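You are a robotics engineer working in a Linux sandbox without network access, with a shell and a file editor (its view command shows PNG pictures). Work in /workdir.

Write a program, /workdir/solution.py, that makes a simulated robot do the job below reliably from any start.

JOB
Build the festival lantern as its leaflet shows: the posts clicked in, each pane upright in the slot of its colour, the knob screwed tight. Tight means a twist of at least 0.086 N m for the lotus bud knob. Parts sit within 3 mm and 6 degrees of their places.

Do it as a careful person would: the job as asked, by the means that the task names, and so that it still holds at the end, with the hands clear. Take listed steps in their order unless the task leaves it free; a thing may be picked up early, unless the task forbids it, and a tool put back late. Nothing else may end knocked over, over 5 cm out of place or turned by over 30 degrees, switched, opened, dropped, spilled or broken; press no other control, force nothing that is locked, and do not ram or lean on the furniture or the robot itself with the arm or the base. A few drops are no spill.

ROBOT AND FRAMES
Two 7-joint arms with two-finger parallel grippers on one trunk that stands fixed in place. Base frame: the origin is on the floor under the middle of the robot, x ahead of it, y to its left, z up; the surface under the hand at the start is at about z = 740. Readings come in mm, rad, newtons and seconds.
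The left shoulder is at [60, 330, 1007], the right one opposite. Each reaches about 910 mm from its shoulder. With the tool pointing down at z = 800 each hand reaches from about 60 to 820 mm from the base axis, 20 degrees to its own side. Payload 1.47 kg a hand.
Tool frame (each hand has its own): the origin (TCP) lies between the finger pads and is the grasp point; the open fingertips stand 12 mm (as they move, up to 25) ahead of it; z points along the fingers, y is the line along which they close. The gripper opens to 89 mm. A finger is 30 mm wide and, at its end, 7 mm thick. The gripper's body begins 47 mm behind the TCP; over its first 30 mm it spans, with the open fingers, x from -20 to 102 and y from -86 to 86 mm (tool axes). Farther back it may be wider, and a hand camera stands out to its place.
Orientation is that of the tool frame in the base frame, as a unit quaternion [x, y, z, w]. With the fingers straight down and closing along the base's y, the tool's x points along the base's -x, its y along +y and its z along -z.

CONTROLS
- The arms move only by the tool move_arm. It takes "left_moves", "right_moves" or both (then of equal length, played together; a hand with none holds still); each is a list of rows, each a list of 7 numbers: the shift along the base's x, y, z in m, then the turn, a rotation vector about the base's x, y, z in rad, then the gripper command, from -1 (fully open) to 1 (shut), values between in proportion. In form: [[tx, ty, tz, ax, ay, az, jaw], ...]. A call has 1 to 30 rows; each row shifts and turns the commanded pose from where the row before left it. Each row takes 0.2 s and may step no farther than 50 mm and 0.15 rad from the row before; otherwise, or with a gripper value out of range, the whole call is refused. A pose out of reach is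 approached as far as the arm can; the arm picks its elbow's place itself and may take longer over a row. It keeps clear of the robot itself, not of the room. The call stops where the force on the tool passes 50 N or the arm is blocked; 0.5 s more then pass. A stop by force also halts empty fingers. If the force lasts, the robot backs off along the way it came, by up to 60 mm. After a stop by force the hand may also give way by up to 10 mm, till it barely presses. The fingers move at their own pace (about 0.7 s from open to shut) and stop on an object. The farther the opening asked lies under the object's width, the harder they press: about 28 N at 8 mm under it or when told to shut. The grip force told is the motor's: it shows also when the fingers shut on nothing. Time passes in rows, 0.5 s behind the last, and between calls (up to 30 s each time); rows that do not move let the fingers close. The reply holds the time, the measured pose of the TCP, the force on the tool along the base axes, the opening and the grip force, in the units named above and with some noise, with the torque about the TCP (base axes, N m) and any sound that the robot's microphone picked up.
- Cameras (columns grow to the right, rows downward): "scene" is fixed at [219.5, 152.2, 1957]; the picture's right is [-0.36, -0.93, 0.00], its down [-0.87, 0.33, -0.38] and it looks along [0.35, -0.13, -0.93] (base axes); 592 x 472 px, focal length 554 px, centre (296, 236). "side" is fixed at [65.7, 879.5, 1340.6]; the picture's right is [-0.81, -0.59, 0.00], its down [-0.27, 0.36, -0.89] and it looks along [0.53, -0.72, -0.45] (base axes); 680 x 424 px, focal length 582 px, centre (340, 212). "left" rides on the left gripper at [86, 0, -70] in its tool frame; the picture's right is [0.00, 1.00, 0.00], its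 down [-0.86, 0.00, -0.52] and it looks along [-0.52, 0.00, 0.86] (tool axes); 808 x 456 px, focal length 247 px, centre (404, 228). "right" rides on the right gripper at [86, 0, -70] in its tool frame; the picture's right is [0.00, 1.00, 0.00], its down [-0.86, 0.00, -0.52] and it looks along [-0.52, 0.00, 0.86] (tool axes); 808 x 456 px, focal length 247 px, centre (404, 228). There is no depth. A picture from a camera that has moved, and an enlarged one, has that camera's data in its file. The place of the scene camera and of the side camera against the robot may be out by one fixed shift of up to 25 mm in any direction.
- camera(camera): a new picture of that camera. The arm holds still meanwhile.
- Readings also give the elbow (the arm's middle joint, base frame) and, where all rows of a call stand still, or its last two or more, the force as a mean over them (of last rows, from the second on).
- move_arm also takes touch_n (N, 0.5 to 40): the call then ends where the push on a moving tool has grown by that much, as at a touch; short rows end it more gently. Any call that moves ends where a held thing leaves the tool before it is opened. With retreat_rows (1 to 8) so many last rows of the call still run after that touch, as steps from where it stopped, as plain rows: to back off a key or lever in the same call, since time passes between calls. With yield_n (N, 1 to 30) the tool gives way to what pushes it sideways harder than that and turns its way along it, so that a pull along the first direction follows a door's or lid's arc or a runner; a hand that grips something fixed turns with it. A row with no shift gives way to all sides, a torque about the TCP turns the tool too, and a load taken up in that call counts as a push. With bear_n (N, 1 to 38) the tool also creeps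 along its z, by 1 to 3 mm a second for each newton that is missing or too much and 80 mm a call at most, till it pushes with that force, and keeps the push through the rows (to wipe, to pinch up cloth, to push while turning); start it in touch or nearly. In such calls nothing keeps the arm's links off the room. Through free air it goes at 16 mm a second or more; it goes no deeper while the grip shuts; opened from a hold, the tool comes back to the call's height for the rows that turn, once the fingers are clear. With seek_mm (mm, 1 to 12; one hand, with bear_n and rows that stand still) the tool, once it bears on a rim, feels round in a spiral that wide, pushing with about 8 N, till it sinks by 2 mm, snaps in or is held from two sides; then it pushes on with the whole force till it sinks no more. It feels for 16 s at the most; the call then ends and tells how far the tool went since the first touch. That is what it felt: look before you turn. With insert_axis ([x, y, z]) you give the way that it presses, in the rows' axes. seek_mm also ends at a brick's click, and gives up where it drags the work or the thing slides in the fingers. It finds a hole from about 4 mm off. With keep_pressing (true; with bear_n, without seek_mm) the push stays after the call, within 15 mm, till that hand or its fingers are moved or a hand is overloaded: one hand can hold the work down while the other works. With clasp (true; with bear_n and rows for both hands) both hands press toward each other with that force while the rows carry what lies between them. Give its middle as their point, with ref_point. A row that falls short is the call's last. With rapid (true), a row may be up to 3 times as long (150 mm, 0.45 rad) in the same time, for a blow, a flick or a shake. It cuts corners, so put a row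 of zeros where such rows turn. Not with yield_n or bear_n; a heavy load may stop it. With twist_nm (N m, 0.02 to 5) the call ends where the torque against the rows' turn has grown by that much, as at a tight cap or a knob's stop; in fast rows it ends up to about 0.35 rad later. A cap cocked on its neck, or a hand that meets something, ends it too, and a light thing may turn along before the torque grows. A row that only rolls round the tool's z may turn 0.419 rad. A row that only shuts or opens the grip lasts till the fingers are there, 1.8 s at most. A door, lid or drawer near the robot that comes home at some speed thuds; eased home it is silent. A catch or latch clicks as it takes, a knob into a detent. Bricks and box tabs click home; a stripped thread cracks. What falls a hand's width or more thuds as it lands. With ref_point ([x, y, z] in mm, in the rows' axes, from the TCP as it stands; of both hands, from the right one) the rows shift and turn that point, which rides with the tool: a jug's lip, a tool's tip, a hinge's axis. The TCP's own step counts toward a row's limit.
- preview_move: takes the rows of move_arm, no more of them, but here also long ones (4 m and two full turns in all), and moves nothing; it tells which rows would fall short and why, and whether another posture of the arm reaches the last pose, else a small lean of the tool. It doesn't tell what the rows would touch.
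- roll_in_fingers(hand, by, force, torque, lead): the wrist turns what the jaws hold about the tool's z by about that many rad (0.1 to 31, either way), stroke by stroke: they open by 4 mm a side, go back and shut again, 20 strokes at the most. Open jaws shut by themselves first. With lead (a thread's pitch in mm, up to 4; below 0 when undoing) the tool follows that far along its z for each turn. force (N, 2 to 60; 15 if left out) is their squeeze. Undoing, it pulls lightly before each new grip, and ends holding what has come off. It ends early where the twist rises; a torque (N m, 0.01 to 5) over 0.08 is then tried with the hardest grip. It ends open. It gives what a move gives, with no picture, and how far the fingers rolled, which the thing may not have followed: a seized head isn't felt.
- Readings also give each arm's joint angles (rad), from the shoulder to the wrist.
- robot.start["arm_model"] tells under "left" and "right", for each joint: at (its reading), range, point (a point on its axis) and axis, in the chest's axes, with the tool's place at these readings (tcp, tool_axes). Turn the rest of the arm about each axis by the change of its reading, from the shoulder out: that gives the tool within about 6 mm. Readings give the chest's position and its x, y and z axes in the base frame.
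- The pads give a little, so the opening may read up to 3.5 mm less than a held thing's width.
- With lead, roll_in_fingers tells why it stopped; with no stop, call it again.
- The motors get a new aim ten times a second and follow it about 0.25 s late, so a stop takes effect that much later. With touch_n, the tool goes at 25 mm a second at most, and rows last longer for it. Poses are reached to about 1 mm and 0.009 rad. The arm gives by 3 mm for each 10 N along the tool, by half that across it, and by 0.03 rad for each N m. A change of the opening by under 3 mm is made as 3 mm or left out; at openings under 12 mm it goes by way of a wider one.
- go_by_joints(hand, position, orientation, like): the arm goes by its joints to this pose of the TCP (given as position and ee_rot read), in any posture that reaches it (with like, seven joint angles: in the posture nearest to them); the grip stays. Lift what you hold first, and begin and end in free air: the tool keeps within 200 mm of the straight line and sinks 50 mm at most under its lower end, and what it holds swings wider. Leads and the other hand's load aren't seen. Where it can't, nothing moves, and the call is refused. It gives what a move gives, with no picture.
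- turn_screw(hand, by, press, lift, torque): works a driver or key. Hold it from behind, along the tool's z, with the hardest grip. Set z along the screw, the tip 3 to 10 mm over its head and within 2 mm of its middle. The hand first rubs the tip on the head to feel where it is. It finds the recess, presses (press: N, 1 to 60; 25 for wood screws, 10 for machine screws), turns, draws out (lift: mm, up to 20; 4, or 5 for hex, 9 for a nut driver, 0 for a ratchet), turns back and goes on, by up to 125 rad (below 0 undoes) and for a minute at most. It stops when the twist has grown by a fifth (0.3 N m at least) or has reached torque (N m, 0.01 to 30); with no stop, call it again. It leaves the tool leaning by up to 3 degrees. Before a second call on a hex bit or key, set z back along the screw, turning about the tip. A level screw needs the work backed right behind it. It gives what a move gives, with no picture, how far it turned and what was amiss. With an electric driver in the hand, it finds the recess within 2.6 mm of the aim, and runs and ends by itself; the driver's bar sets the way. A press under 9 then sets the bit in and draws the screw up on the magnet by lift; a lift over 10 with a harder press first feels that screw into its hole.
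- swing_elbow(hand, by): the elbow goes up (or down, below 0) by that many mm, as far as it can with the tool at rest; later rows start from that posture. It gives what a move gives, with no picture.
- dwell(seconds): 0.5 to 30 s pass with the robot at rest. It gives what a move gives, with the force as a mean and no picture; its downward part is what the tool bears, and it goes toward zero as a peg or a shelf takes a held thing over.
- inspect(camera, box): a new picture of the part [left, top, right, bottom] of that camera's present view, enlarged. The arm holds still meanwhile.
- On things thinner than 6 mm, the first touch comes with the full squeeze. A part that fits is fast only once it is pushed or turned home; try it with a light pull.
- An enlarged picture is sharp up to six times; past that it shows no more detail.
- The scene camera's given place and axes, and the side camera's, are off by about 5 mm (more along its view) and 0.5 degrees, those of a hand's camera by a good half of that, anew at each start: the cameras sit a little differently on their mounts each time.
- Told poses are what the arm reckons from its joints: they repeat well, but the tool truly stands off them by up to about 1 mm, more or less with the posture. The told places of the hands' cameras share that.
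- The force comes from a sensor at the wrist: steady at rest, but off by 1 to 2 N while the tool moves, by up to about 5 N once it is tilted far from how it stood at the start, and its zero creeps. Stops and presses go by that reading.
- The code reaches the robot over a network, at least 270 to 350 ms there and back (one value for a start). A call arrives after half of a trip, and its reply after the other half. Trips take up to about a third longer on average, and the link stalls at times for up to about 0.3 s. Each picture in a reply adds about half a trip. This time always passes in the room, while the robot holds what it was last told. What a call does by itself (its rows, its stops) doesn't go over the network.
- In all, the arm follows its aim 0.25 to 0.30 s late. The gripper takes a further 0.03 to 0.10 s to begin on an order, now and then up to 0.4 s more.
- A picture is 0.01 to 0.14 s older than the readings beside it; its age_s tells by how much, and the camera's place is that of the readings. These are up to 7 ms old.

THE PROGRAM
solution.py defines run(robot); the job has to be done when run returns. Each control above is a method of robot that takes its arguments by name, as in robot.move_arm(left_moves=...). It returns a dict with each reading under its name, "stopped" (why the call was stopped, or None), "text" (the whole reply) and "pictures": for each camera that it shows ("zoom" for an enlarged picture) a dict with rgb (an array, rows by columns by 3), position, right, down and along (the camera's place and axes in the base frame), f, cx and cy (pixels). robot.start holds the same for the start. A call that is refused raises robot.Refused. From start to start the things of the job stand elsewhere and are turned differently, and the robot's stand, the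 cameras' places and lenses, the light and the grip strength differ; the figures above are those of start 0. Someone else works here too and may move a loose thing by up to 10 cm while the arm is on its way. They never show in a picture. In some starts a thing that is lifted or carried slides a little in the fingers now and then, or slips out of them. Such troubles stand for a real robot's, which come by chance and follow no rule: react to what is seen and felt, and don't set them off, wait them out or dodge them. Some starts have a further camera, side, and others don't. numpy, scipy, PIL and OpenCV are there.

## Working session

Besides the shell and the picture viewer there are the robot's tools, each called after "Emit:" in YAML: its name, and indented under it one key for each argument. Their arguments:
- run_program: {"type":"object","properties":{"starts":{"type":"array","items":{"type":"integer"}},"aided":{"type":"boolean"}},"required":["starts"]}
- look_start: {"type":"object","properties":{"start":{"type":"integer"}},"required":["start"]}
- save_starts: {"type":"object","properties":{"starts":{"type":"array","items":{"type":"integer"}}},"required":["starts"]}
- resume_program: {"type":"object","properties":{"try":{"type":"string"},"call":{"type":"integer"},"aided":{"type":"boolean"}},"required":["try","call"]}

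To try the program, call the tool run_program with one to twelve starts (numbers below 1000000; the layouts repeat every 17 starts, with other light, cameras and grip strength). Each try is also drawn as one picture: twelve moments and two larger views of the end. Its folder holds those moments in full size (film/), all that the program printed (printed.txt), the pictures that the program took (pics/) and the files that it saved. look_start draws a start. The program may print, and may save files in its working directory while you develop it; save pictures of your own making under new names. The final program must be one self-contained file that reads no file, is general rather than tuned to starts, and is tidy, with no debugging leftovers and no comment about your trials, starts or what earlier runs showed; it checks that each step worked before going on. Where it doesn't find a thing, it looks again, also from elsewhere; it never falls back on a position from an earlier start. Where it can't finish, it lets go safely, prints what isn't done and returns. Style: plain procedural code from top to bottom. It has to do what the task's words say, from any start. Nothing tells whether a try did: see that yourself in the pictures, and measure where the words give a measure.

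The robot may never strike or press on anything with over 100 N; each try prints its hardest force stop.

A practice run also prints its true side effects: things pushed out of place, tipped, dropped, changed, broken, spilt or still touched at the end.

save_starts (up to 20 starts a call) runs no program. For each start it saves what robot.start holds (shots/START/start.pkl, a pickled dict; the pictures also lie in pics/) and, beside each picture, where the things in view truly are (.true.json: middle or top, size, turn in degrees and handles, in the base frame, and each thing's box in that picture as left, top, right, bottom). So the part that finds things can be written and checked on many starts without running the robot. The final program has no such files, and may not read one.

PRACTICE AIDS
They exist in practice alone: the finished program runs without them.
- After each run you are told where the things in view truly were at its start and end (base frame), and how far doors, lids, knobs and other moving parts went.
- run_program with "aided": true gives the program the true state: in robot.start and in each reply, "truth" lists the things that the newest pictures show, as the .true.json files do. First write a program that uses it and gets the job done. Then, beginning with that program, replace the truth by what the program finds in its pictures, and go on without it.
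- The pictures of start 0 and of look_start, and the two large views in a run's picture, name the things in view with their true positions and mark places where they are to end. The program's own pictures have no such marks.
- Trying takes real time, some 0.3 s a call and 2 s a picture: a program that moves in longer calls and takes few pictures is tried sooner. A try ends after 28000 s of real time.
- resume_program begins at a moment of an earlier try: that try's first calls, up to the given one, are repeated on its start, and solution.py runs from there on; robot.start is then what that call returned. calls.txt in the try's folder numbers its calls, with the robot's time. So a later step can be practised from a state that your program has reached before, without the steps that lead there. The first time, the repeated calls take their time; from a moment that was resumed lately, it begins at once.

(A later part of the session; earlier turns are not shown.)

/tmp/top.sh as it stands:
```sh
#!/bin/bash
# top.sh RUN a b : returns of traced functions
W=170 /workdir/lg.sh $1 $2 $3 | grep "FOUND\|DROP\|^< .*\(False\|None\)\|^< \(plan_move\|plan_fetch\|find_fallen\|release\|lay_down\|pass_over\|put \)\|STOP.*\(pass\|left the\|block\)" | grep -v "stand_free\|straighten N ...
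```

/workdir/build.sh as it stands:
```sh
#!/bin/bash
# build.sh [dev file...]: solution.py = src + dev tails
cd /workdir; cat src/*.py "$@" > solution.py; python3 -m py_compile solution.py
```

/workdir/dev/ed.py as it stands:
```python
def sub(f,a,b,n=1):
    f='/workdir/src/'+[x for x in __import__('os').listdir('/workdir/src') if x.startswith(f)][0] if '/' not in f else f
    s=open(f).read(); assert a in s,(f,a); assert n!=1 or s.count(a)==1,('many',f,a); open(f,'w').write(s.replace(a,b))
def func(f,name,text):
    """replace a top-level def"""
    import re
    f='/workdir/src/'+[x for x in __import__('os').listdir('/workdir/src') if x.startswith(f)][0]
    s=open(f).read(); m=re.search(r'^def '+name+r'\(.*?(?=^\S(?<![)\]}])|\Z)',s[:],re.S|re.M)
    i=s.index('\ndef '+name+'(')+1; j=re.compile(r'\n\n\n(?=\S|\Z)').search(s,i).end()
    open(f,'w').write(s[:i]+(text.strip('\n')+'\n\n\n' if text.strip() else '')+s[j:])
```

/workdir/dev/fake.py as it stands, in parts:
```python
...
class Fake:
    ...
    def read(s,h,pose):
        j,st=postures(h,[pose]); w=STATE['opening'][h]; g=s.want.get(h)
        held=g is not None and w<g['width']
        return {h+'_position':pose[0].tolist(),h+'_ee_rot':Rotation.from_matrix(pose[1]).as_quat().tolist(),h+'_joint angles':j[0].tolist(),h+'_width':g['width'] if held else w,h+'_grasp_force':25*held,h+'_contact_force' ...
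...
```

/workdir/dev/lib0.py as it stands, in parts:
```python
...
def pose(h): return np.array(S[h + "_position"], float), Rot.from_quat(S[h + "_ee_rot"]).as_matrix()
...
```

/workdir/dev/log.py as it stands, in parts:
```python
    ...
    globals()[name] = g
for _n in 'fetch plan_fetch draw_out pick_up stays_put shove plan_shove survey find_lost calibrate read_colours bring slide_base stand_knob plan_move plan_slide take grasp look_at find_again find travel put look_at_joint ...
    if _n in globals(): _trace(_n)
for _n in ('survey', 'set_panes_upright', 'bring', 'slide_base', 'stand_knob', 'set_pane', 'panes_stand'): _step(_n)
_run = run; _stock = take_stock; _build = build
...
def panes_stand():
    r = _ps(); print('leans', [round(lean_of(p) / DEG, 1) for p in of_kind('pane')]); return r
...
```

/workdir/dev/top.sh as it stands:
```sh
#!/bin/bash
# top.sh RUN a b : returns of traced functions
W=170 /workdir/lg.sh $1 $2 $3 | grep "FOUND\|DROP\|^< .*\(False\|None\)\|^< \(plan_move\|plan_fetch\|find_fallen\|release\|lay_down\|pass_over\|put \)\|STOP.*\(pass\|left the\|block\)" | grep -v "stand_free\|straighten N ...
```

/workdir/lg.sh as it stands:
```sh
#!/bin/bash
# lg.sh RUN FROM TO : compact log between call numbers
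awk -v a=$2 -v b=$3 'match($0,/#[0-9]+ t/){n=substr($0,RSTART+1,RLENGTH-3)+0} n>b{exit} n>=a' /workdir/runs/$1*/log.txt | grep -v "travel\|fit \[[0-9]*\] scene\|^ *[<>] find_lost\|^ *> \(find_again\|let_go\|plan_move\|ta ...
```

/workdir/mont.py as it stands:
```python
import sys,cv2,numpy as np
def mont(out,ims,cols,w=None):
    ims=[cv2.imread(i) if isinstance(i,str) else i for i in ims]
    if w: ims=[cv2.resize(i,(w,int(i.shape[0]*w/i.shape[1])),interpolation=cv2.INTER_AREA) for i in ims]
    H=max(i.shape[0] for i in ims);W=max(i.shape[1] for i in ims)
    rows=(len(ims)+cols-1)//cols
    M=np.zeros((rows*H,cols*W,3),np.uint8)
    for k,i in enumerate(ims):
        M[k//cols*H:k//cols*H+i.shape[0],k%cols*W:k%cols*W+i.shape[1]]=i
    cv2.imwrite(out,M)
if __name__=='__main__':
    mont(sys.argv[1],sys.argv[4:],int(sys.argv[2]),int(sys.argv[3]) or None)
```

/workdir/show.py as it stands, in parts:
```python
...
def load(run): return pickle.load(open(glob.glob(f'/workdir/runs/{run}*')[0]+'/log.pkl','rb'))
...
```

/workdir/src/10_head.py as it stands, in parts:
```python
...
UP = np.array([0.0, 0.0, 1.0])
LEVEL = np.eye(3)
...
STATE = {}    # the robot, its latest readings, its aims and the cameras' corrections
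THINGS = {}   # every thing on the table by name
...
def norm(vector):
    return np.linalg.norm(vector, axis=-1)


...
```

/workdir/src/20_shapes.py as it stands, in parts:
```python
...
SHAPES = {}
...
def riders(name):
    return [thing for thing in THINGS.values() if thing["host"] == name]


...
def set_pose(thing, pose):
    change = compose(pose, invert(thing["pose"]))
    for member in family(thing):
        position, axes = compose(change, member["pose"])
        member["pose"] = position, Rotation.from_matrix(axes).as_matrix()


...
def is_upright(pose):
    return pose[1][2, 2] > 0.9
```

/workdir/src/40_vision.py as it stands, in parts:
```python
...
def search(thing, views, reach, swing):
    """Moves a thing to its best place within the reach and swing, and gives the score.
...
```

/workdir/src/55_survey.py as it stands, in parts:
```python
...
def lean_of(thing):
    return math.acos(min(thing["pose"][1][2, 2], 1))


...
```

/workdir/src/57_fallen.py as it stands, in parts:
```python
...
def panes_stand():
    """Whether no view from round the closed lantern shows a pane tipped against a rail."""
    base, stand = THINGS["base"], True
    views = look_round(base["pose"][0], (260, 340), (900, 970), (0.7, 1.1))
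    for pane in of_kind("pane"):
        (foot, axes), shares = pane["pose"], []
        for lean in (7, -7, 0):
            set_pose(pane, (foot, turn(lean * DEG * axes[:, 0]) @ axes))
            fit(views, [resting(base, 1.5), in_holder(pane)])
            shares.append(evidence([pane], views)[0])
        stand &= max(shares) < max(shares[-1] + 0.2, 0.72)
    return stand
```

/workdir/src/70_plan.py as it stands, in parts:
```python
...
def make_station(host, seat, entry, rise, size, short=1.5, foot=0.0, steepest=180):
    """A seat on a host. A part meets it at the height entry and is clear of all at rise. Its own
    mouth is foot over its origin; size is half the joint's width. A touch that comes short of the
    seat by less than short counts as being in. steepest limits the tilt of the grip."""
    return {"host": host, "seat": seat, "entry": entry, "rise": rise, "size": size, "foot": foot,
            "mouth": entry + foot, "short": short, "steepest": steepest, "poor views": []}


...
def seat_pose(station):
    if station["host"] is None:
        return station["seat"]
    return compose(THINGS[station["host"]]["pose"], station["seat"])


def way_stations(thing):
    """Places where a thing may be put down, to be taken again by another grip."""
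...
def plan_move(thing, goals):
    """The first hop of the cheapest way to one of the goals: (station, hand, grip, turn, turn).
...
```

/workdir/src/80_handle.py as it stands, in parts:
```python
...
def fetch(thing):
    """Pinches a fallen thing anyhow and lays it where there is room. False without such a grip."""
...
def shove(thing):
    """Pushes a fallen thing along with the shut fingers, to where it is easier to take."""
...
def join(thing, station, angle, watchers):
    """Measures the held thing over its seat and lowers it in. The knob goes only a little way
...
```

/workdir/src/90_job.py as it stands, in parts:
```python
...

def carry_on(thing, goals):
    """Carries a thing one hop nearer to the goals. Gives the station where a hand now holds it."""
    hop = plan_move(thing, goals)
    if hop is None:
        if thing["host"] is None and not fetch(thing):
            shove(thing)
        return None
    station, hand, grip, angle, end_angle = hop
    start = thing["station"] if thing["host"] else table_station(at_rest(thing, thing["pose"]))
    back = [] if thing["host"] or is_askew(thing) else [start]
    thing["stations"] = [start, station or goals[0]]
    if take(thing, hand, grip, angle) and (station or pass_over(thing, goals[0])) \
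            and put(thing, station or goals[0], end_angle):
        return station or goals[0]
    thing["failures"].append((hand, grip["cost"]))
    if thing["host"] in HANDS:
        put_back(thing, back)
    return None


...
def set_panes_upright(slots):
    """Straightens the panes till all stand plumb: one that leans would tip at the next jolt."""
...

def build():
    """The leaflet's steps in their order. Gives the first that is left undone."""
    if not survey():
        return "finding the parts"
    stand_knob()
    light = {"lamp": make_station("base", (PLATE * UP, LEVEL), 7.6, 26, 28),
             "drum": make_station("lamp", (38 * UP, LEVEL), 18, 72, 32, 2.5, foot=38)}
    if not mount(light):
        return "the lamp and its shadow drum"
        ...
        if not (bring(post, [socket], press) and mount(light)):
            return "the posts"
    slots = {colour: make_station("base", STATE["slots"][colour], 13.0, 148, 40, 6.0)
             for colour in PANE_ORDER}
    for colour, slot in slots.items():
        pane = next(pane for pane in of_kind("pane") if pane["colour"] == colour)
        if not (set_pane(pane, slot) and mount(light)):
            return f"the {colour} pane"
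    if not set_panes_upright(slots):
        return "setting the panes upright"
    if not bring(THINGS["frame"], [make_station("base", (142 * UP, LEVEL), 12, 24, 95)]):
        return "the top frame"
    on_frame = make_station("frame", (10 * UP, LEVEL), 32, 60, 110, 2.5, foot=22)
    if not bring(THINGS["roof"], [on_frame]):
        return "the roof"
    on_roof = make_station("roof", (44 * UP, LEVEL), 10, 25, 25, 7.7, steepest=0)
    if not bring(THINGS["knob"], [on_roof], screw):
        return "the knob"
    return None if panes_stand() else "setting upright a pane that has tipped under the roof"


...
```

```bash
cd /workdir; ls runs/031_start1/ck*.bin | tr '\n' ' ' | sed 's/runs.031_start1.//g'; echo; grep "^END pane\|^END rack" runs/031_start1/log.txt | cut -c1-110; C=120 bash dev/top.sh 031_start1 552 762 | cut -c1-1500; W=150 ./lg.sh 031_start3 560 1222 | grep "> straighten\|> look_over\|> set_pane \|> stand_free\|> bring \(frame\|roof\|knob\)\|> panes_stand\|fit \[[0-9]*\] \(left\|right\) pane\|STOP.*pass\|DROP" | python3 -c "
import sys,re,math
out=[];mode=''
for l in sys.stdin:
    if 'panes_stand' in l: break
    if 'straighten' in l: out.append('S'+l.split()[-1]+':'); mode='s'
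    elif 'look_over' in l: out.append('|LO'); mode='lo'
    elif 'DROP' in l: out.append('|DROP'+l.split()[2]); mode='d'
    elif 'bring' in l: out.append('|'+l.split()[2]); mode='d'
    elif 'stand_free' in l: out.append('f'+l.split()[3]); mode='f'
    elif mode in 'sf':
        m=re.search(r' z \[([^]]*)\]',l)
        if m: out.append('%.1f'%math.hypot(*map(float,m.group(1).split())))
print(' '.join(out))"
```

```text
ck108.bin ck189.bin ck2.bin ck201.bin ck283.bin ck326.bin ck362.bin ck42.bin ck445.bin ck481.bin ck516.bin ck552.bin ck698.bin ck746.bin ck76.bin 
END rack [ 681.5 -299.9  739.9] yaw 89.2 z [-0.  0.] None False None
END pane 1 [ 768.7 -301.4  745.9] yaw 88.8 z [0. 0.] rack False yellow
END pane 2 [ 733.3 -300.1  745.9] yaw 89.2 z [5.4 0.1] rack False purple
END pane 3 [533.3 -53.3 758.1] yaw 99.5 z [-0.8 -0.3] base False blue
END pane 4 [ 664.  -300.2  745.9] yaw 89.1 z [0.2 0.1] rack False red
END pane 5 [488.4  -1.2 758. ] yaw -20.0 z [0.1 0.6] base False orange
END pane 6 [ 507.5 -118.2  758. ] yaw 39.4 z [-0.2 -0.2] base False green
DROP pane 3 at [698 -301 984] TRUTH ['moon pane [716, -300, 812] yaw -91 tilt 18'];put False ;find_fallen True;FOUND True pane 3 [715 -300 812] z [29 -0 95] None askew True TRUTH ['moon pane [716, -300, 812] yaw -91 tilt 18'];plan_move None ;plan_fetch [right {}];look_at False ;grasp False ;take False ;find_fallen True;FOUND True pane 3 [715 -300 812 ] z [30 -0 95] None askew True TRUTH ['moon pane [716, -300, 812] yaw -91 tilt 18'];plan_move None ;plan_fetch [right {}];lay_down None ;find_fallen True;FOUND True pane 3 [434 -329 742] z [100 2 0 ] None askew False TRUTH ['moon pane [435, -329, 742] yaw -89 tilt 90'];plan_move [None right grip90/59 3 3] ;pass_over True;put True;release True ;plan_move [@base right grip0/5 0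 0] ;put True ;release True ;10 plan_move None ;bring False;release True;plan_move [@base left grip0/12 5 5] ;put True;release True;plan_move [@base left grip0/12 6 5] ;put True;release True ;plan_move [@base right grip0/5 0 0] ;put True ;release True ;plan_move [@base right grip0/5 0 0] ;DROP pane 3 at [554 -98 984] TRUTH ['moon pane [597, -31, 753] yaw 176 tilt 90'];put False ;find_fallen True;FOUND True pane 3 [596 -30 752] z [6 99 0] None askew True TRUTH ['moon pane [597, -31, 753] yaw 176 tilt 90'];plan_move None ;plan_fetch [right {}];lay_down None ;find_fallen True;FOUND True pane 3 [359 -510 742] z [-77 62 -0 ] None askew False TRUTH ['moon pane [360, -511, 742] yaw -129 tilt 90'];plan_move [None right grip-90/59 0 0] ;pass_over True;

f2 0.6 0.5 |DROP4 f4 1.9 2.0 1.6 2.8 1.2 0.8 |DROP1 f1 0.2 0.2 f6 1.6 1.0 0.3 |DROP3 f3 3.2 3.2 0.1 0.2 f5 3.0 1.4 1.3 |LO S3: 6.3 f3 1.2 |LO S1: 7.5 f1 4.7 2.8 1.9 1.1 |LO S1: 1.1 f1 0.5 |LO |frame |roof |knob
```

```bash
cd /workdir && ls runs/031_start3/pics | tail -4; ls runs/031_start3/pics | wc -l; cat dev/pk.py | head -20; grep "CHECKPOINT" runs/031_start3/log.txt | tail -6; tail -2 runs/031_start3/calls.txt | cut -c1-200
```

```text
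996_right.json
996_right.png
997_zoom.json
997_zoom.png
732
import sys,re
for r in sys.argv[1:]:
    print('==',r); prev={}; ctx=[]; last=''; pb=None
    for l in open(f'runs/{r}/log.txt'):
        s=l.strip()
        if s.startswith('> '): ctx.append(' '.join(s[2:].split()[:3]))
        elif s.startswith('< '): ctx.pop()
        elif s.startswith('#'): last=re.sub(r' +',' ',re.sub(r' T \[[^]]*\]','',s))[:95]
        elif s.startswith('PEEK'):
            cur={m[0]:(int(m[1]),int(m[2])) for m in re.findall(r'(\w+):(\d+)/(\d+)',s)}
            ch=[f"{k} {prev[k][0]}/{prev[k][1]}->{v[0]}/{v[1]}" for k,v in cur.items() if k in prev and (abs(v[0]-prev[k][0])>=1 or abs(v[1]-prev[k][1])>=3)]
            if ch: print(' ',ch,ctx[0],'/',ctx[-1],'|',last)
            prev.update(cur)
CHECKPOINT 932 bring pane 5
CHECKPOINT 981 set_panes_upright {}
CHECKPOINT 1075 bring frame
CHECKPOINT 1110 bring roof
CHECKPOINT 1144 bring knob
CHECKPOINT 1203 panes_stand 
1221 2779.4 s move_arm
1222 2782.0 s move_arm
```

```bash
cd /workdir && python3 - <<'EOF'
import glob,json,os,re
fs=sorted(glob.glob('runs/031_start3/pics/*.json'),key=lambda f:int(os.path.basename(f).split('_')[0]))
print(json.load(open(fs[-1])).keys())
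print(' '.join(os.path.basename(f)[:-5].replace('_right','R').replace('_left','L').replace('_zoom','Z').replace('_scene','S').replace('_side','D') for f in fs if int(os.path.basename(f).split('_')[0])>1060))
EOF
W=125 ./lg.sh 031_start3 1062 1110 | grep -v "^fit" | sed 's/T \[[^]]*\]//; s/ w [0-9. ]*//' | cut -c1-100 | grep -v "^[<>] \(look_at\|watch\|grasp\)" | head -60 | paste - - | cut -c1-200
```

```text
dict_keys(['position', 'right', 'down', 'along', 'f', 'cx', 'cy', 'age_s'])
1062Z 1072Z 1078Z 1084Z 1090Z 1093Z 1094Z 1095S 1096S 1099Z 1100Z 1101Z 1104Z 1111Z 1114Z 1115Z 1116S 1117S 1120Z 1121Z 1122Z 1123S 1126Z 1134L 1135Z 1136Z 1139L 1140Z 1156Z 1157Z 1158S 1162Z 1169R 1170Z 1171Z 1174R 1175Z 1190Z 1191Z 1192S 1195Z 1203R 1204Z 1205Z 1208R 1209Z 1224R 1225Z 1226Z 1229Z 1230Z 1234Z 1236Z 1240Z 1241Z 1246Z 1247Z 1250Z 1251Z 1254Z 1255Z 1257Z 1259Z 1261Z 1267Z 1269Z
#1062 t2349 l6 [540.4 -4.5 871.6] F [0. 1.7 -0.9] 	#1063 t2352 l6 [540.4 -4.5 871.6] F [0.1 1.7 -0.8] 
< stand_free None 	#1065 t2354 l1 [540.4 -4.5 871.6] F [-0.1 1.7 -0.8] 
#1066 t2355 l2 [540.3 -4.7 935.9] F [0. 1.8 -1.1] 	> check_seat pane 1 @base
> fit_seated pane 1 @base [view:left view:right]	< fit_seated True 
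< check_seat True 	< release True 
< straighten None (2s)	> bring pane 1 [@base]
< bring True 	> look_over_panes
#1071 t2362 l8 [455.2 -21.2 977.4] F [-0.1 2.2 -1.6] 	#1072 t2363 l1 [456.3 -21.1 976.4] F [-0.4 2.3 -1.5] 
< look_over_panes True (4s)	< set_panes_upright True (28s)
CHECKPOINT 1075 bring frame	> bring frame [@base]
< plan_move [@base left grip0/32 0.00 5.24] 	#1077 t2375 l19 [644.3 318. 840.7] F [0. 1.6 -0.7] 
#1078 t2376 l1 [645.8 318.2 839.2] F [0.1 1.8 -0.7] 	#1080 t2378 l1 [644.2 317.1 833.4] F [0. 1.6 -0.6] 
#1081 t2381 l2 T5 [645.3 316.9 773.3] F [-0.1 2. -0.7] 	#1082 t2383 l1 [645.4 317. 773.6] F [-0.2 1.8 -0.6] 
> pick_up frame	#1083 t2385 l1 T6 [645.9 317. 786.2] F [-0.1 1.8 -1.6] 
< pick_up True 	< take True 
> put frame @base 5.24	#1084 t2390 l20 [483.3 -47.2 942.4] F [0.1 1.7 -1.3] 
#1085 t2391 l1 [484.4 -47.1 939.2] F [0.1 1.7 -1.3] 	#1086 t2395 r11 [426.3 -361.5 930.2] F [1.3 -0.2 -0.2] 
> join frame @base 5.24 [right]	> insert frame @base 5.24
#1090 t2400 l1 [485.8 -47.2 939.1] F [-0.3 1.8 -1.3] 	#1091 t2401 l1 T5 [486.2 -46.9 935. ] F [-0.1 1.9 -1.3] 
> enter frame @base 5.24 [0. 0. 0.] [-0.3 1.8 -1.3]	#1094 t2404 l1 [486.1 -46.6 932.5] F [0.1 1.8 -1.1] 
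#1095 t2405 l1 [486.5 -46.5 930.8] F [-0.2 1.5 -1.4] 	#1096 t2406 l1 [486.2 -46.9 929.5] F [0. 1.7 -1.4] 
#1097 t2407 l1 [486.2 -46.9 929.3] F [0. 1.7 -1.1] 	#1098 t2408 l1 [486.3 -46.9 929. ] F [0.1 1.6 -1.4] 
#1099 t2410 l1 [485.1 -47.9 928.9] F [0.2 1.6 -1.4] 	#1100 t2411 l1 [486.2 -46.6 928.7] F [-0.1 1.6 -1.4] 
#1101 t2412 l1 [486.1 -46.6 928.3] F [0. 1.7 -1.2] 	#1102 t2413 l1 [486. -46.9 928.3] F [-0.1 1.6 -1.3] 
#1103 t2414 l1 [486.2 -47.2 926.5] F [0.2 1.5 -1.6] 	#1104 t2415 l1 [486.2 -47.2 925. ] F [0. 1.6 -1.2] 
#1105 t2416 l1 [486. -47.1 923.5] F [0.1 1.6 -1.5] 	< enter True 
> lower frame @base	#1106 t2418 l8 T3 [486.2 -47.4 915.7] F [-0.2 2. -0.7] STOP7 the force on the tool changed 
< lower True 	< insert True 
< join True (3s)	< put True (4s)
> release frame @base left	#1107 t2420 l1 [486.2 -47.4 915.7] F [0. 1.7 -0.9] 
```

```bash
cd /workdir && cat > dev/t22.py <<'EOF'
# crops round a point in a run's pictures: RUN x y z ids...
import sys,json,glob,cv2,numpy as np
run=sys.argv[1]; P=np.array(list(map(float,sys.argv[2:5]))); ims=[]
for i in sys.argv[5:]:
    f=glob.glob(f'runs/{run}/pics/{i}_*.json')[0]; j=json.load(open(f)); im=cv2.imread(f[:-4]+'png')
    d=P-np.array(j['position']); z=d@j['along']; u=j['cx']+j['f']*(d@j['right'])/z; v=j['cy']+j['f']*(d@j['down'])/z; r=95*j['f']/z; s=150/r
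    c=cv2.warpAffine(im,np.array([[s,0,150-s*u],[0,s,150-s*v]]),(300,300),flags=cv2.INTER_CUBIC); cv2.putText(c,i,(4,18),0,.6,(0,255,255),2); cv2.circle(c,(150,150),2,(0,0,255),-1); ims.append(c)
while len(ims)%5: ims.append(ims[0]*0)
cv2.imwrite('v/a.png',np.vstack([np.hstack(ims[k:k+5]) for k in range(0,len(ims),5)]))
EOF
python3 dev/t22.py 031_start3 540 -4.5 870 1111 1116 1122 1134 1136 1156 1157 1158 1171 1192
```

```text
(no output)
```

View /workdir/v/a.png

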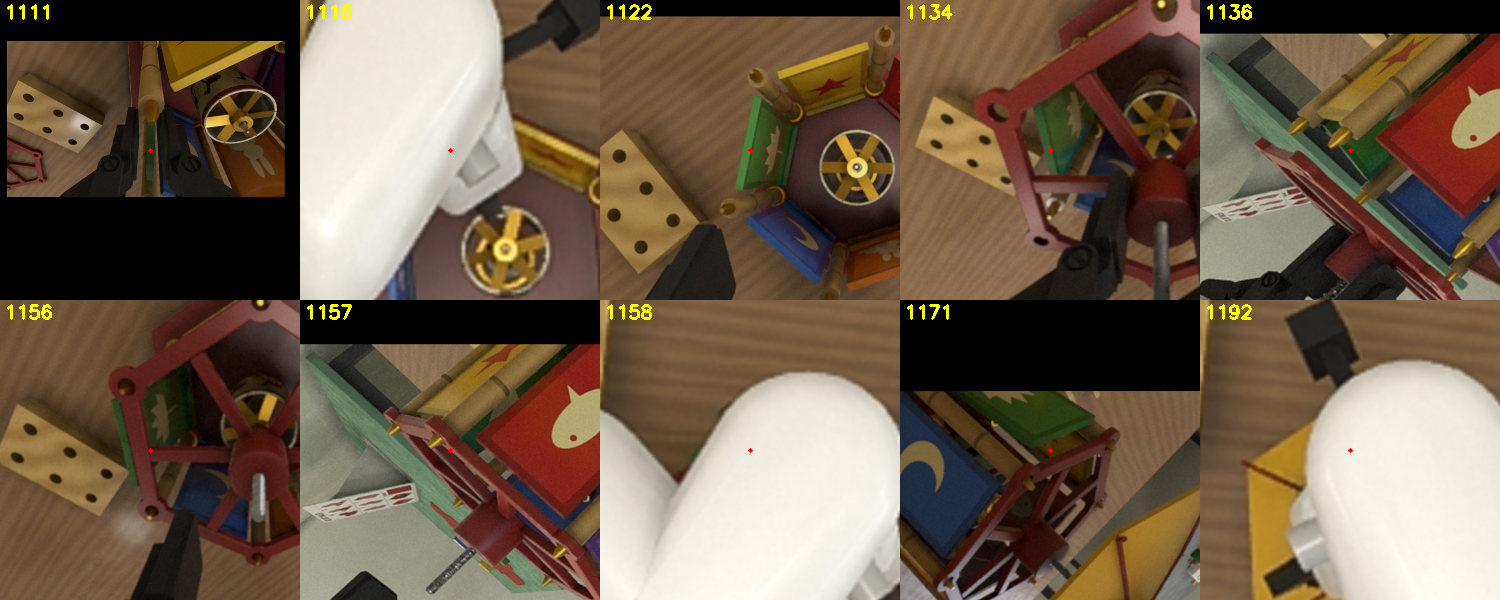

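```bash
cd /workdir && cat > /tmp/e.py <<'EOF'
exec(open('/workdir/dev/ed.py').read())
sub('90','''def carry_on(thing, goals):''','''def make_room(thing):
    """Moves a neighbour of a part that no grip can get at to another place in their holder."""
    def apart(pose):
        return norm(pose[0] - thing["pose"][0])

    for other in sorted(riders(thing["host"]), key=lambda other: -lean_of(other)):
        places = [station for station in way_stations(other) if apart(seat_pose(station)) > 60]
        if other is not thing and apart(other["pose"]) < 60 and plan_move(other, places):
            return bring(other, places)
    return False


def carry_on(thing, goals):''')
sub('90','''        if thing["host"] is None and not fetch(thing):
            shove(thing)''','''        if thing["host"] in ("rack", "block"):
            make_room(thing)
        elif thing["host"] is None and not fetch(thing):
            shove(thing)''')
func('90','stand_knob','''def upright_spots(thing):
    return [station for station in way_stations(thing) if is_upright(station["seat"])]


def stand_knob():
    """Stands the knob up while there is room round it, if a grip can get at it yet."""
    knob = THINGS["knob"]
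    if not is_upright(knob["pose"]) and plan_move(knob, upright_spots(knob)):
        bring(knob, upright_spots(knob))
''')
sub('90','''def build():''','''def cover_panes(slots):
    """Puts frame and roof on. If a pane tips meanwhile, they come off again and it is set upright.
    Gives the step that is left undone."""
    covers = {"frame": make_station("base", (142 * UP, LEVEL), 12, 24, 95),
              "roof": make_station("frame", (10 * UP, LEVEL), 32, 60, 110, 2.5, foot=22)}
    for tries_left in (2, 1, 0):
        if not set_panes_upright(slots):
            return "setting the panes upright"
        for name, station in covers.items():
            if not bring(THINGS[name], [station]):
                return f"the {name}"
            if tries_left and not panes_stand():
                break
        else:
            return None
        for cover in (THINGS["roof"], THINGS["frame"]):
            if cover["host"] and not bring(cover, upright_spots(cover)):
                return f"taking the {cover['name']} off to set a pane upright"


def build():''')
s=open('/workdir/src/90_job.py').read()
a=s.index('    if not set_panes_upright(slots):\n        return "setting the panes upright"\n    if not bring(THINGS["frame"]'); b=s.index('    on_roof = ')
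s=s[:a]+'    undone = cover_panes(slots)\n    if undone:\n        return undone\n'+s[b:]
open('/workdir/src/90_job.py','w').write(s)
sub('57','"""Whether no view from round the closed lantern shows a pane tipped against a rail."""','"""Whether no view from round the lantern shows a pane tipped against a rail."""')
EOF
python3 /tmp/e.py; ./build.sh; sed -i "s/'bring', 'slide_base', 'stand_knob', 'set_pane'/'bring', 'slide_base', 'set_pane'/; s/for _n in 'fetch plan_fetch/for _n in 'make_room unwind fetch plan_fetch/" dev/log.py
cat > /tmp/t.py <<'EOF'
exec(open('/workdir/dev/off.py').read())
st,th,n,b=pickle.loads(zlib.decompress(open('runs/031_start1/ck746.bin','rb').read())); STATE.update(st)
for name,t in th.items(): THINGS[name]=dict(t,shape=SHAPES[t['kind']])
p=THINGS['pane 1']; goal=make_station("base", STATE["slots"]['yellow'], 13.0, 148, 40, 6.0)
show=lambda h: h and (h[0] and (h[0]['host'],seat_pose(h[0])[0].round()),h[1],h[2]['tilt'],h[2]['width'])
print(show(plan_move(p,[goal])))
def bring(o,places):
    h=plan_move(o,places); print('bring',o['name'],show(h)); set_pose(o,seat_pose(h[0])); o['station']=h[0]; return True
t0=time.time(); print(make_room(p),time.time()-t0); print(show(plan_move(p,[goal])))
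st,th,n,b=pickle.loads(zlib.decompress(open('runs/031_start3/ck1144.bin','rb').read())); STATE.update(st)
for name,t in th.items(): THINGS[name]=dict(t,shape=SHAPES[t['kind']])
for k in ('roof','frame'):
    c=THINGS[k]; h=plan_move(c,upright_spots(c)); print(k,show(h),len(upright_spots(c))); set_pose(c,seat_pose(h[0])); c['host']=None
EOF
python3 /tmp/t.py
```

```text
None
bring pane 2 (('rack', array([ 699., -300.,  746.])), 'right', 20, 59)
True 0.24281692504882812
(('rack', array([ 629., -299.,  746.])), 'right', 20, 59)
roof ((None, array([540., 405., 745.])), 'left', 0, 36) 4
frame ((None, array([ 570., -480.,  745.])), 'right', 0, 32) 4
```

```bash
cd /workdir && ls && wc -l src/*.py
```

```text
__pycache__
build.sh
data
dev
lg.sh
mk.sh
mont.py
pics
runs
shots
show.py
solution.py
src
start0
tr.py
v
# notes (dev only)
Leaflet order: 1 base, 2 lamp in centre ring, 3 drum on lamp pin, 4 six posts, 5 panes orange(hare) blue(moon) green(lotus), 6 yellow(star) red(carp) purple(drum), 7 frame, 8 roof, 9 knob (lies on side at start).
Rack near->far: green, orange, red, blue, purple, yellow (35 mm pitch). tr.py: truth(s). mont.py out cols w files.
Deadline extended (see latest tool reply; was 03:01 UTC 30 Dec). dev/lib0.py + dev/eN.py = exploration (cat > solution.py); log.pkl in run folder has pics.
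Tool tilt 80deg at z=800 -> forearm hit table (60 N). move_arm replies have no pictures. Run of 62 calls/35 pics ~2 min.
Do NOT view a picture in the same batch as the script making it (stale pics waste context).
show.py RUN [cols w "[ids]"] -> v/a.png. dev/geo.py,g1.py: geometry measuring on run 003 (cal003.npy).
Plan: edge-model fitting, hand-eye calibration on base (errors ~3-4mm), tool with camera outward + tilt for reach (tool down reach ~715 from shoulder),
 move base nearer if allowed, other hand as observer before insertion, far panes need edge grip + re-rack, knob stand-up by 45deg grip.
GEOMETRY (mm, z from part's foot): base hex R108 plate z4..18, sockets R80 at corners (ro9.6, bore 6.2+chamfer, top 32), rails +-3.1..7.4 len ~59 top 30, centre ring ro19.8 ri~15.8 top 26.
 lamp r15 0..32, (12,34), flame (9,34)(10,42)(6.5,52)(3,58), pin r2.5 to 94, tip 100, collar r6 80..82. post r6 0..124, rings 45,90 (+-1.5), pin r3.3 124..130 tip 136; block top 22, post foot z5, pitch 40.
 drum r27 0..50, red bands 44.5..49.5, hub r7 44..56 hole r3. frame hub r16 top 32, stud r3 to 64 (M6x1). roof hub r18 28..44 hole r4. pane 59x5x118, rack foot z6.
Run 004 (start 1): base is loose (5 N), lifted by centre ring (TCP z 783.5, w 39) and moved 115 mm: NO side effect. Lamp placed OK (foot z 758). 
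 Deltas seem relative to last COMMANDED pose (track it); each move has ~0.6mm/0.2deg random error, joints have deadband. Arm gets stuck in bad postures (joint 6/7 limit) -> need own IK + go_by_joints.
 Drum at 887,-209 with tilt 45: 'arm is stretched'. Posts pressed with 30N seek: z mid 827 (foot 759), no click told yet.
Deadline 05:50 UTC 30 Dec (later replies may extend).
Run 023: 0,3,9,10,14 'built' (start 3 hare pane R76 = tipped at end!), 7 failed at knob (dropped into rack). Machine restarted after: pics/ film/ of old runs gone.
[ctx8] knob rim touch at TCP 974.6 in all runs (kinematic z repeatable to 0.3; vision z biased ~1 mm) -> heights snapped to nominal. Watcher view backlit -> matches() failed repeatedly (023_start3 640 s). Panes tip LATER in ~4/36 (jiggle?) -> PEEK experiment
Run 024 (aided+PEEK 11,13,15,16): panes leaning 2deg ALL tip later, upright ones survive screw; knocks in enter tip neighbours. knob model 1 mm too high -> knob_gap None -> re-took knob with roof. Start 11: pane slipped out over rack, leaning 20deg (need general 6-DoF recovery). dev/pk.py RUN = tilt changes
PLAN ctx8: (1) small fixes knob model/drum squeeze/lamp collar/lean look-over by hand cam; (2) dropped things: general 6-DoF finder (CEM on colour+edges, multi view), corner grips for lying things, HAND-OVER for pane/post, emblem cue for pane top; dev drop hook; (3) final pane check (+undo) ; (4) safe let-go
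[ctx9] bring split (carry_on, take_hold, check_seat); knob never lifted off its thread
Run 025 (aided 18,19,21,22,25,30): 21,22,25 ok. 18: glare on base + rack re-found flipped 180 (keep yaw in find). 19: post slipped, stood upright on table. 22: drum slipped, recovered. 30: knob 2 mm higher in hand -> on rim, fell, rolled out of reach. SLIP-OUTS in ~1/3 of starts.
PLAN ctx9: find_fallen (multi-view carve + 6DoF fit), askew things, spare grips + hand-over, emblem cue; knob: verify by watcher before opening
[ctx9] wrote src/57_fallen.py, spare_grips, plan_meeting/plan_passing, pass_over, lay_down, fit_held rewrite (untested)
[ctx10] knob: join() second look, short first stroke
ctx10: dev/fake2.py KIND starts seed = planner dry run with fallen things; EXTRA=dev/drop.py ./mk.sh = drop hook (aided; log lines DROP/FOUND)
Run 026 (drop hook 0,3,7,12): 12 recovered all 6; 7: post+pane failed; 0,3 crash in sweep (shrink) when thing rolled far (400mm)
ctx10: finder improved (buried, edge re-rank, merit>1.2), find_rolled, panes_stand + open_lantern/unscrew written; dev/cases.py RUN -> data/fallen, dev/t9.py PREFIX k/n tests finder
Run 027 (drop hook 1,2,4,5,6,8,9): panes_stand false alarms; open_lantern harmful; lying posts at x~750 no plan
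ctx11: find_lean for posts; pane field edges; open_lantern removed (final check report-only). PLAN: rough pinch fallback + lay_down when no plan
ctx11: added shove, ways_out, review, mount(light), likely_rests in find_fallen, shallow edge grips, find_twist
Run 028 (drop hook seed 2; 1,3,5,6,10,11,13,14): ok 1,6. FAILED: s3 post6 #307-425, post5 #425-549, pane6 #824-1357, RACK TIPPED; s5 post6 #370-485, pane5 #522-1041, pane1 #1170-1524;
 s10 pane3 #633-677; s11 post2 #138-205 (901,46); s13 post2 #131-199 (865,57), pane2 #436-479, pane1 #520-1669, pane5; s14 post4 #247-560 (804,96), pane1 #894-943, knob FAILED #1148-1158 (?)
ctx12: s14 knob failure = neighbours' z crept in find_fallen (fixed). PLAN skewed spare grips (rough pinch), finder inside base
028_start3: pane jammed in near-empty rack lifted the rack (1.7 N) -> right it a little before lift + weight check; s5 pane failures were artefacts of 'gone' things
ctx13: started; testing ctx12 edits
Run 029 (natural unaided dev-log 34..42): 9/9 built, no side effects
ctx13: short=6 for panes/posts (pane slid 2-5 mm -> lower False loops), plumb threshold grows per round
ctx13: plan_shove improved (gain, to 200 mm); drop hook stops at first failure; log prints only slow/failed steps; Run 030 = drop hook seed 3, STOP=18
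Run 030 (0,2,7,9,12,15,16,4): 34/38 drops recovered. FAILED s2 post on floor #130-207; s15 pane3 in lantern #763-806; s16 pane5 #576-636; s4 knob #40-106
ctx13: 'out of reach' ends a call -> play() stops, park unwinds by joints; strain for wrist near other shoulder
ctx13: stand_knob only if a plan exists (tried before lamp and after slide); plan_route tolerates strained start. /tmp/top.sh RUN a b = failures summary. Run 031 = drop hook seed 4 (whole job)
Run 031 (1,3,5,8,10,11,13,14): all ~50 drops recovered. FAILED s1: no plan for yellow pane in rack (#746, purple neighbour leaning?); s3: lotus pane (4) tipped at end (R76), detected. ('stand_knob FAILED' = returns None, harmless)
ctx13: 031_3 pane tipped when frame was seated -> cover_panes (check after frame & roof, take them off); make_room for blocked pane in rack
   114 src/10_head.py
   240 src/20_shapes.py
   154 src/30_arm.py
   415 src/40_vision.py
   172 src/50_find.py
   268 src/55_survey.py
   331 src/57_fallen.py
   254 src/60_move.py
   413 src/70_plan.py
   532 src/80_handle.py
   208 src/90_job.py
  3101 total
```

```bash
cd /workdir && cat src/90_job.py
```

```text
# ---------------------------------------------------------------- the job

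def put_back(thing, stations):
    """Frees the hand of a thing that could not be put where it should go."""
    hand = thing["host"]
    for station in stations + way_stations(thing)[:3]:
        if thing["host"] == hand and thing["grip"]["places"] and put(thing, station, 0.0):
            release(thing, station, hand)
    if thing["host"] == hand:
        lay_down(thing)


def make_room(thing):
    """Moves a neighbour of a part that no grip can get at to another place in their holder."""
    def apart(pose):
        return norm(pose[0] - thing["pose"][0])

    for other in sorted(riders(thing["host"]), key=lambda other: -lean_of(other)):
        places = [station for station in way_stations(other) if apart(seat_pose(station)) > 60]
        if other is not thing and apart(other["pose"]) < 60 and plan_move(other, places):
            return bring(other, places)
    return False


def carry_on(thing, goals):
    """Carries a thing one hop nearer to the goals. Gives the station where a hand now holds it."""
    hop = plan_move(thing, goals)
    if hop is None:
        if thing["host"] in ("rack", "block"):
            make_room(thing)
        elif thing["host"] is None and not fetch(thing):
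            shove(thing)
        return None
    station, hand, grip, angle, end_angle = hop
    start = thing["station"] if thing["host"] else table_station(at_rest(thing, thing["pose"]))
    back = [] if thing["host"] or is_askew(thing) else [start]
    thing["stations"] = [start, station or goals[0]]
    if take(thing, hand, grip, angle) and (station or pass_over(thing, goals[0])) \
            and put(thing, station or goals[0], end_angle):
        return station or goals[0]
    thing["failures"].append((hand, grip["cost"]))
    if thing["host"] in HANDS:
        put_back(thing, back)
    return None


def bring(thing, goals, fasten=None):
    """Brings a thing to one of the goals, by way of other places if it takes another grip.
    fasten is what remains to be done there before the hand lets go."""
    for _ in range(10):
        refresh()
        if not find_missing():
            return False
        if not fasten and any(sits_at(thing, goal) for goal in goals):
            return True
        if fasten and is_at(thing, goals[0]):
            station = goals[0] if take_hold(thing, goals[0]) else None
        else:
            station = carry_on(thing, goals)
        if station:
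            hand, arrived = thing["host"], any(station is goal for goal in goals)
            fast = arrived and fasten is not None and fasten(thing, station)
            if release(thing, station, hand) and arrived and not fasten or fast:
                return True
    return False


def slide_base():
    """Draws the base along the table to where both hands reach all round it."""
    base = THINGS["base"]
    for _ in range(4):
        refresh()
        start = base["pose"][0]
        if max(norm((start - shoulder(hand))[:2]) for hand in HANDS) < 590:
            return True
        others = cKDTree(skin_of(known_things(family(base)))[:, :2])
        spots = SITE + grid(span(100, 10), span(60, 10), [0])
        way = start + np.linspace(0.2, 1, 9)[:, None, None] * (spots - start)
        room = others.query(way[..., :2])[0] - 108
        far = np.max([norm((spots - shoulder(hand))[:, :2]) for hand in HANDS], axis=0)
        merit = (0.3 * room[-1].clip(max=50) - far.clip(min=560) - 0.1 * norm(spots - start)
                 - 1000 * (room.min(0) < min(6, others.query(start[:2])[0] - 109)))
        spot = spots[merit.argmax()]
        if norm(spot - start) < 12:
            return True
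        hand, grip, angle = plan_slide(base, spot)
        if hand is None:
            return False
        if grasp(base, hand, grip, angle):
            aim = STATE["aim"][hand]
            shift = (spot - base["pose"][0]) * (1, 1, 0) + 0.5 * UP
            play(hand, straight(aim, shifted(aim, shift), 10))
            let_go(hand, grip["opening"])
            set_pose(base, at_rest(base, base["pose"]))
            look_at(base, hand)
    return False


def upright_spots(thing):
    return [station for station in way_stations(thing) if is_upright(station["seat"])]


def stand_knob():
    """Stands the knob up while there is room round it, if a grip can get at it yet."""
    knob = THINGS["knob"]
    if not is_upright(knob["pose"]) and plan_move(knob, upright_spots(knob)):
        bring(knob, upright_spots(knob))


def mount(stations):
    """Brings the named parts to their stations, unless they are there."""
    return all(is_at(THINGS[name], station) or bring(THINGS[name], [station])
               for name, station in stations.items())


def set_pane(pane, slot):
    """Brings a pane to its slot, and straightens it as long as it tips there."""
    for _ in range(5):
        if not bring(pane, [slot]):
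            return False
        if lean_of(pane) < 3 * DEG:
            break
        straighten(pane)
    return True


def set_panes_upright(slots):
    """Straightens the panes till all stand plumb: one that leans would tip at the next jolt."""
    for plumb in np.linspace(1.1, 1.8, 15) * DEG:
        refresh()
        if not look_over_panes():
            continue
        pane = max(of_kind("pane"), key=lean_of)
        if lean_of(pane) < plumb:
            return True
        straighten(pane)
        if not set_pane(pane, slots[pane["colour"]]):
            return False
    return look_over_panes() and max(map(lean_of, of_kind("pane"))) < 2.5 * DEG


def cover_panes(slots):
    """Puts frame and roof on. If a pane tips meanwhile, they come off again and it is set upright.
    Gives the step that is left undone."""
    covers = {"frame": make_station("base", (142 * UP, LEVEL), 12, 24, 95),
              "roof": make_station("frame", (10 * UP, LEVEL), 32, 60, 110, 2.5, foot=22)}
    for tries_left in (2, 1, 0):
        if not set_panes_upright(slots):
            return "setting the panes upright"
        for name, station in covers.items():
            if not bring(THINGS[name], [station]):
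                return f"the {name}"
            if tries_left and not panes_stand():
                break
        else:
            return None
        for cover in (THINGS["roof"], THINGS["frame"]):
            if cover["host"] and not bring(cover, upright_spots(cover)):
                return f"taking the {cover['name']} off to set a pane upright"


def build():
    """The leaflet's steps in their order. Gives the first that is left undone."""
    if not survey():
        return "finding the parts"
    stand_knob()
    light = {"lamp": make_station("base", (PLATE * UP, LEVEL), 7.6, 26, 28),
             "drum": make_station("lamp", (38 * UP, LEVEL), 18, 72, 32, 2.5, foot=38)}
    if not mount(light):
        return "the lamp and its shadow drum"
    slide_base()
    stand_knob()
    sockets = [make_station("base", socket, 13.6, 145, 20, 6.0, steepest=0) for socket in SOCKETS]
    sockets.sort(key=lambda socket: -norm(seat_pose(socket)[0] - shoulder("left")))
    for socket in sockets:
        post = min(of_kind("post"), key=lambda post: (post["host"] == "base",
                                                      norm(post["pose"][0] - shoulder("left"))))
        if not (bring(post, [socket], press) and mount(light)):
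            return "the posts"
    slots = {colour: make_station("base", STATE["slots"][colour], 13.0, 148, 40, 6.0)
             for colour in PANE_ORDER}
    for colour, slot in slots.items():
        pane = next(pane for pane in of_kind("pane") if pane["colour"] == colour)
        if not (set_pane(pane, slot) and mount(light)):
            return f"the {colour} pane"
    undone = cover_panes(slots)
    if undone:
        return undone
    on_roof = make_station("roof", (44 * UP, LEVEL), 10, 25, 25, 7.7, steepest=0)
    if not bring(THINGS["knob"], [on_roof], screw):
        return "the knob"
    return None if panes_stand() else "setting upright a pane that has tipped under the roof"


def run(robot):
    take_stock(robot)
    for hand in HANDS:
        go_by_joints(hand, parking_pose(hand))
    try:
        undone = build()
    except (robot.Refused, ValueError, IndexError, cv2.error) as error:
        undone = f"the step at hand ({error})"
    for hand in HANDS:
        for thing in riders(hand):
            lay_down(thing)
    for hand in HANDS:
        park(hand)
    print("The lantern is built." if undone is None else f"Not done: {undone}, and what follows.")
```

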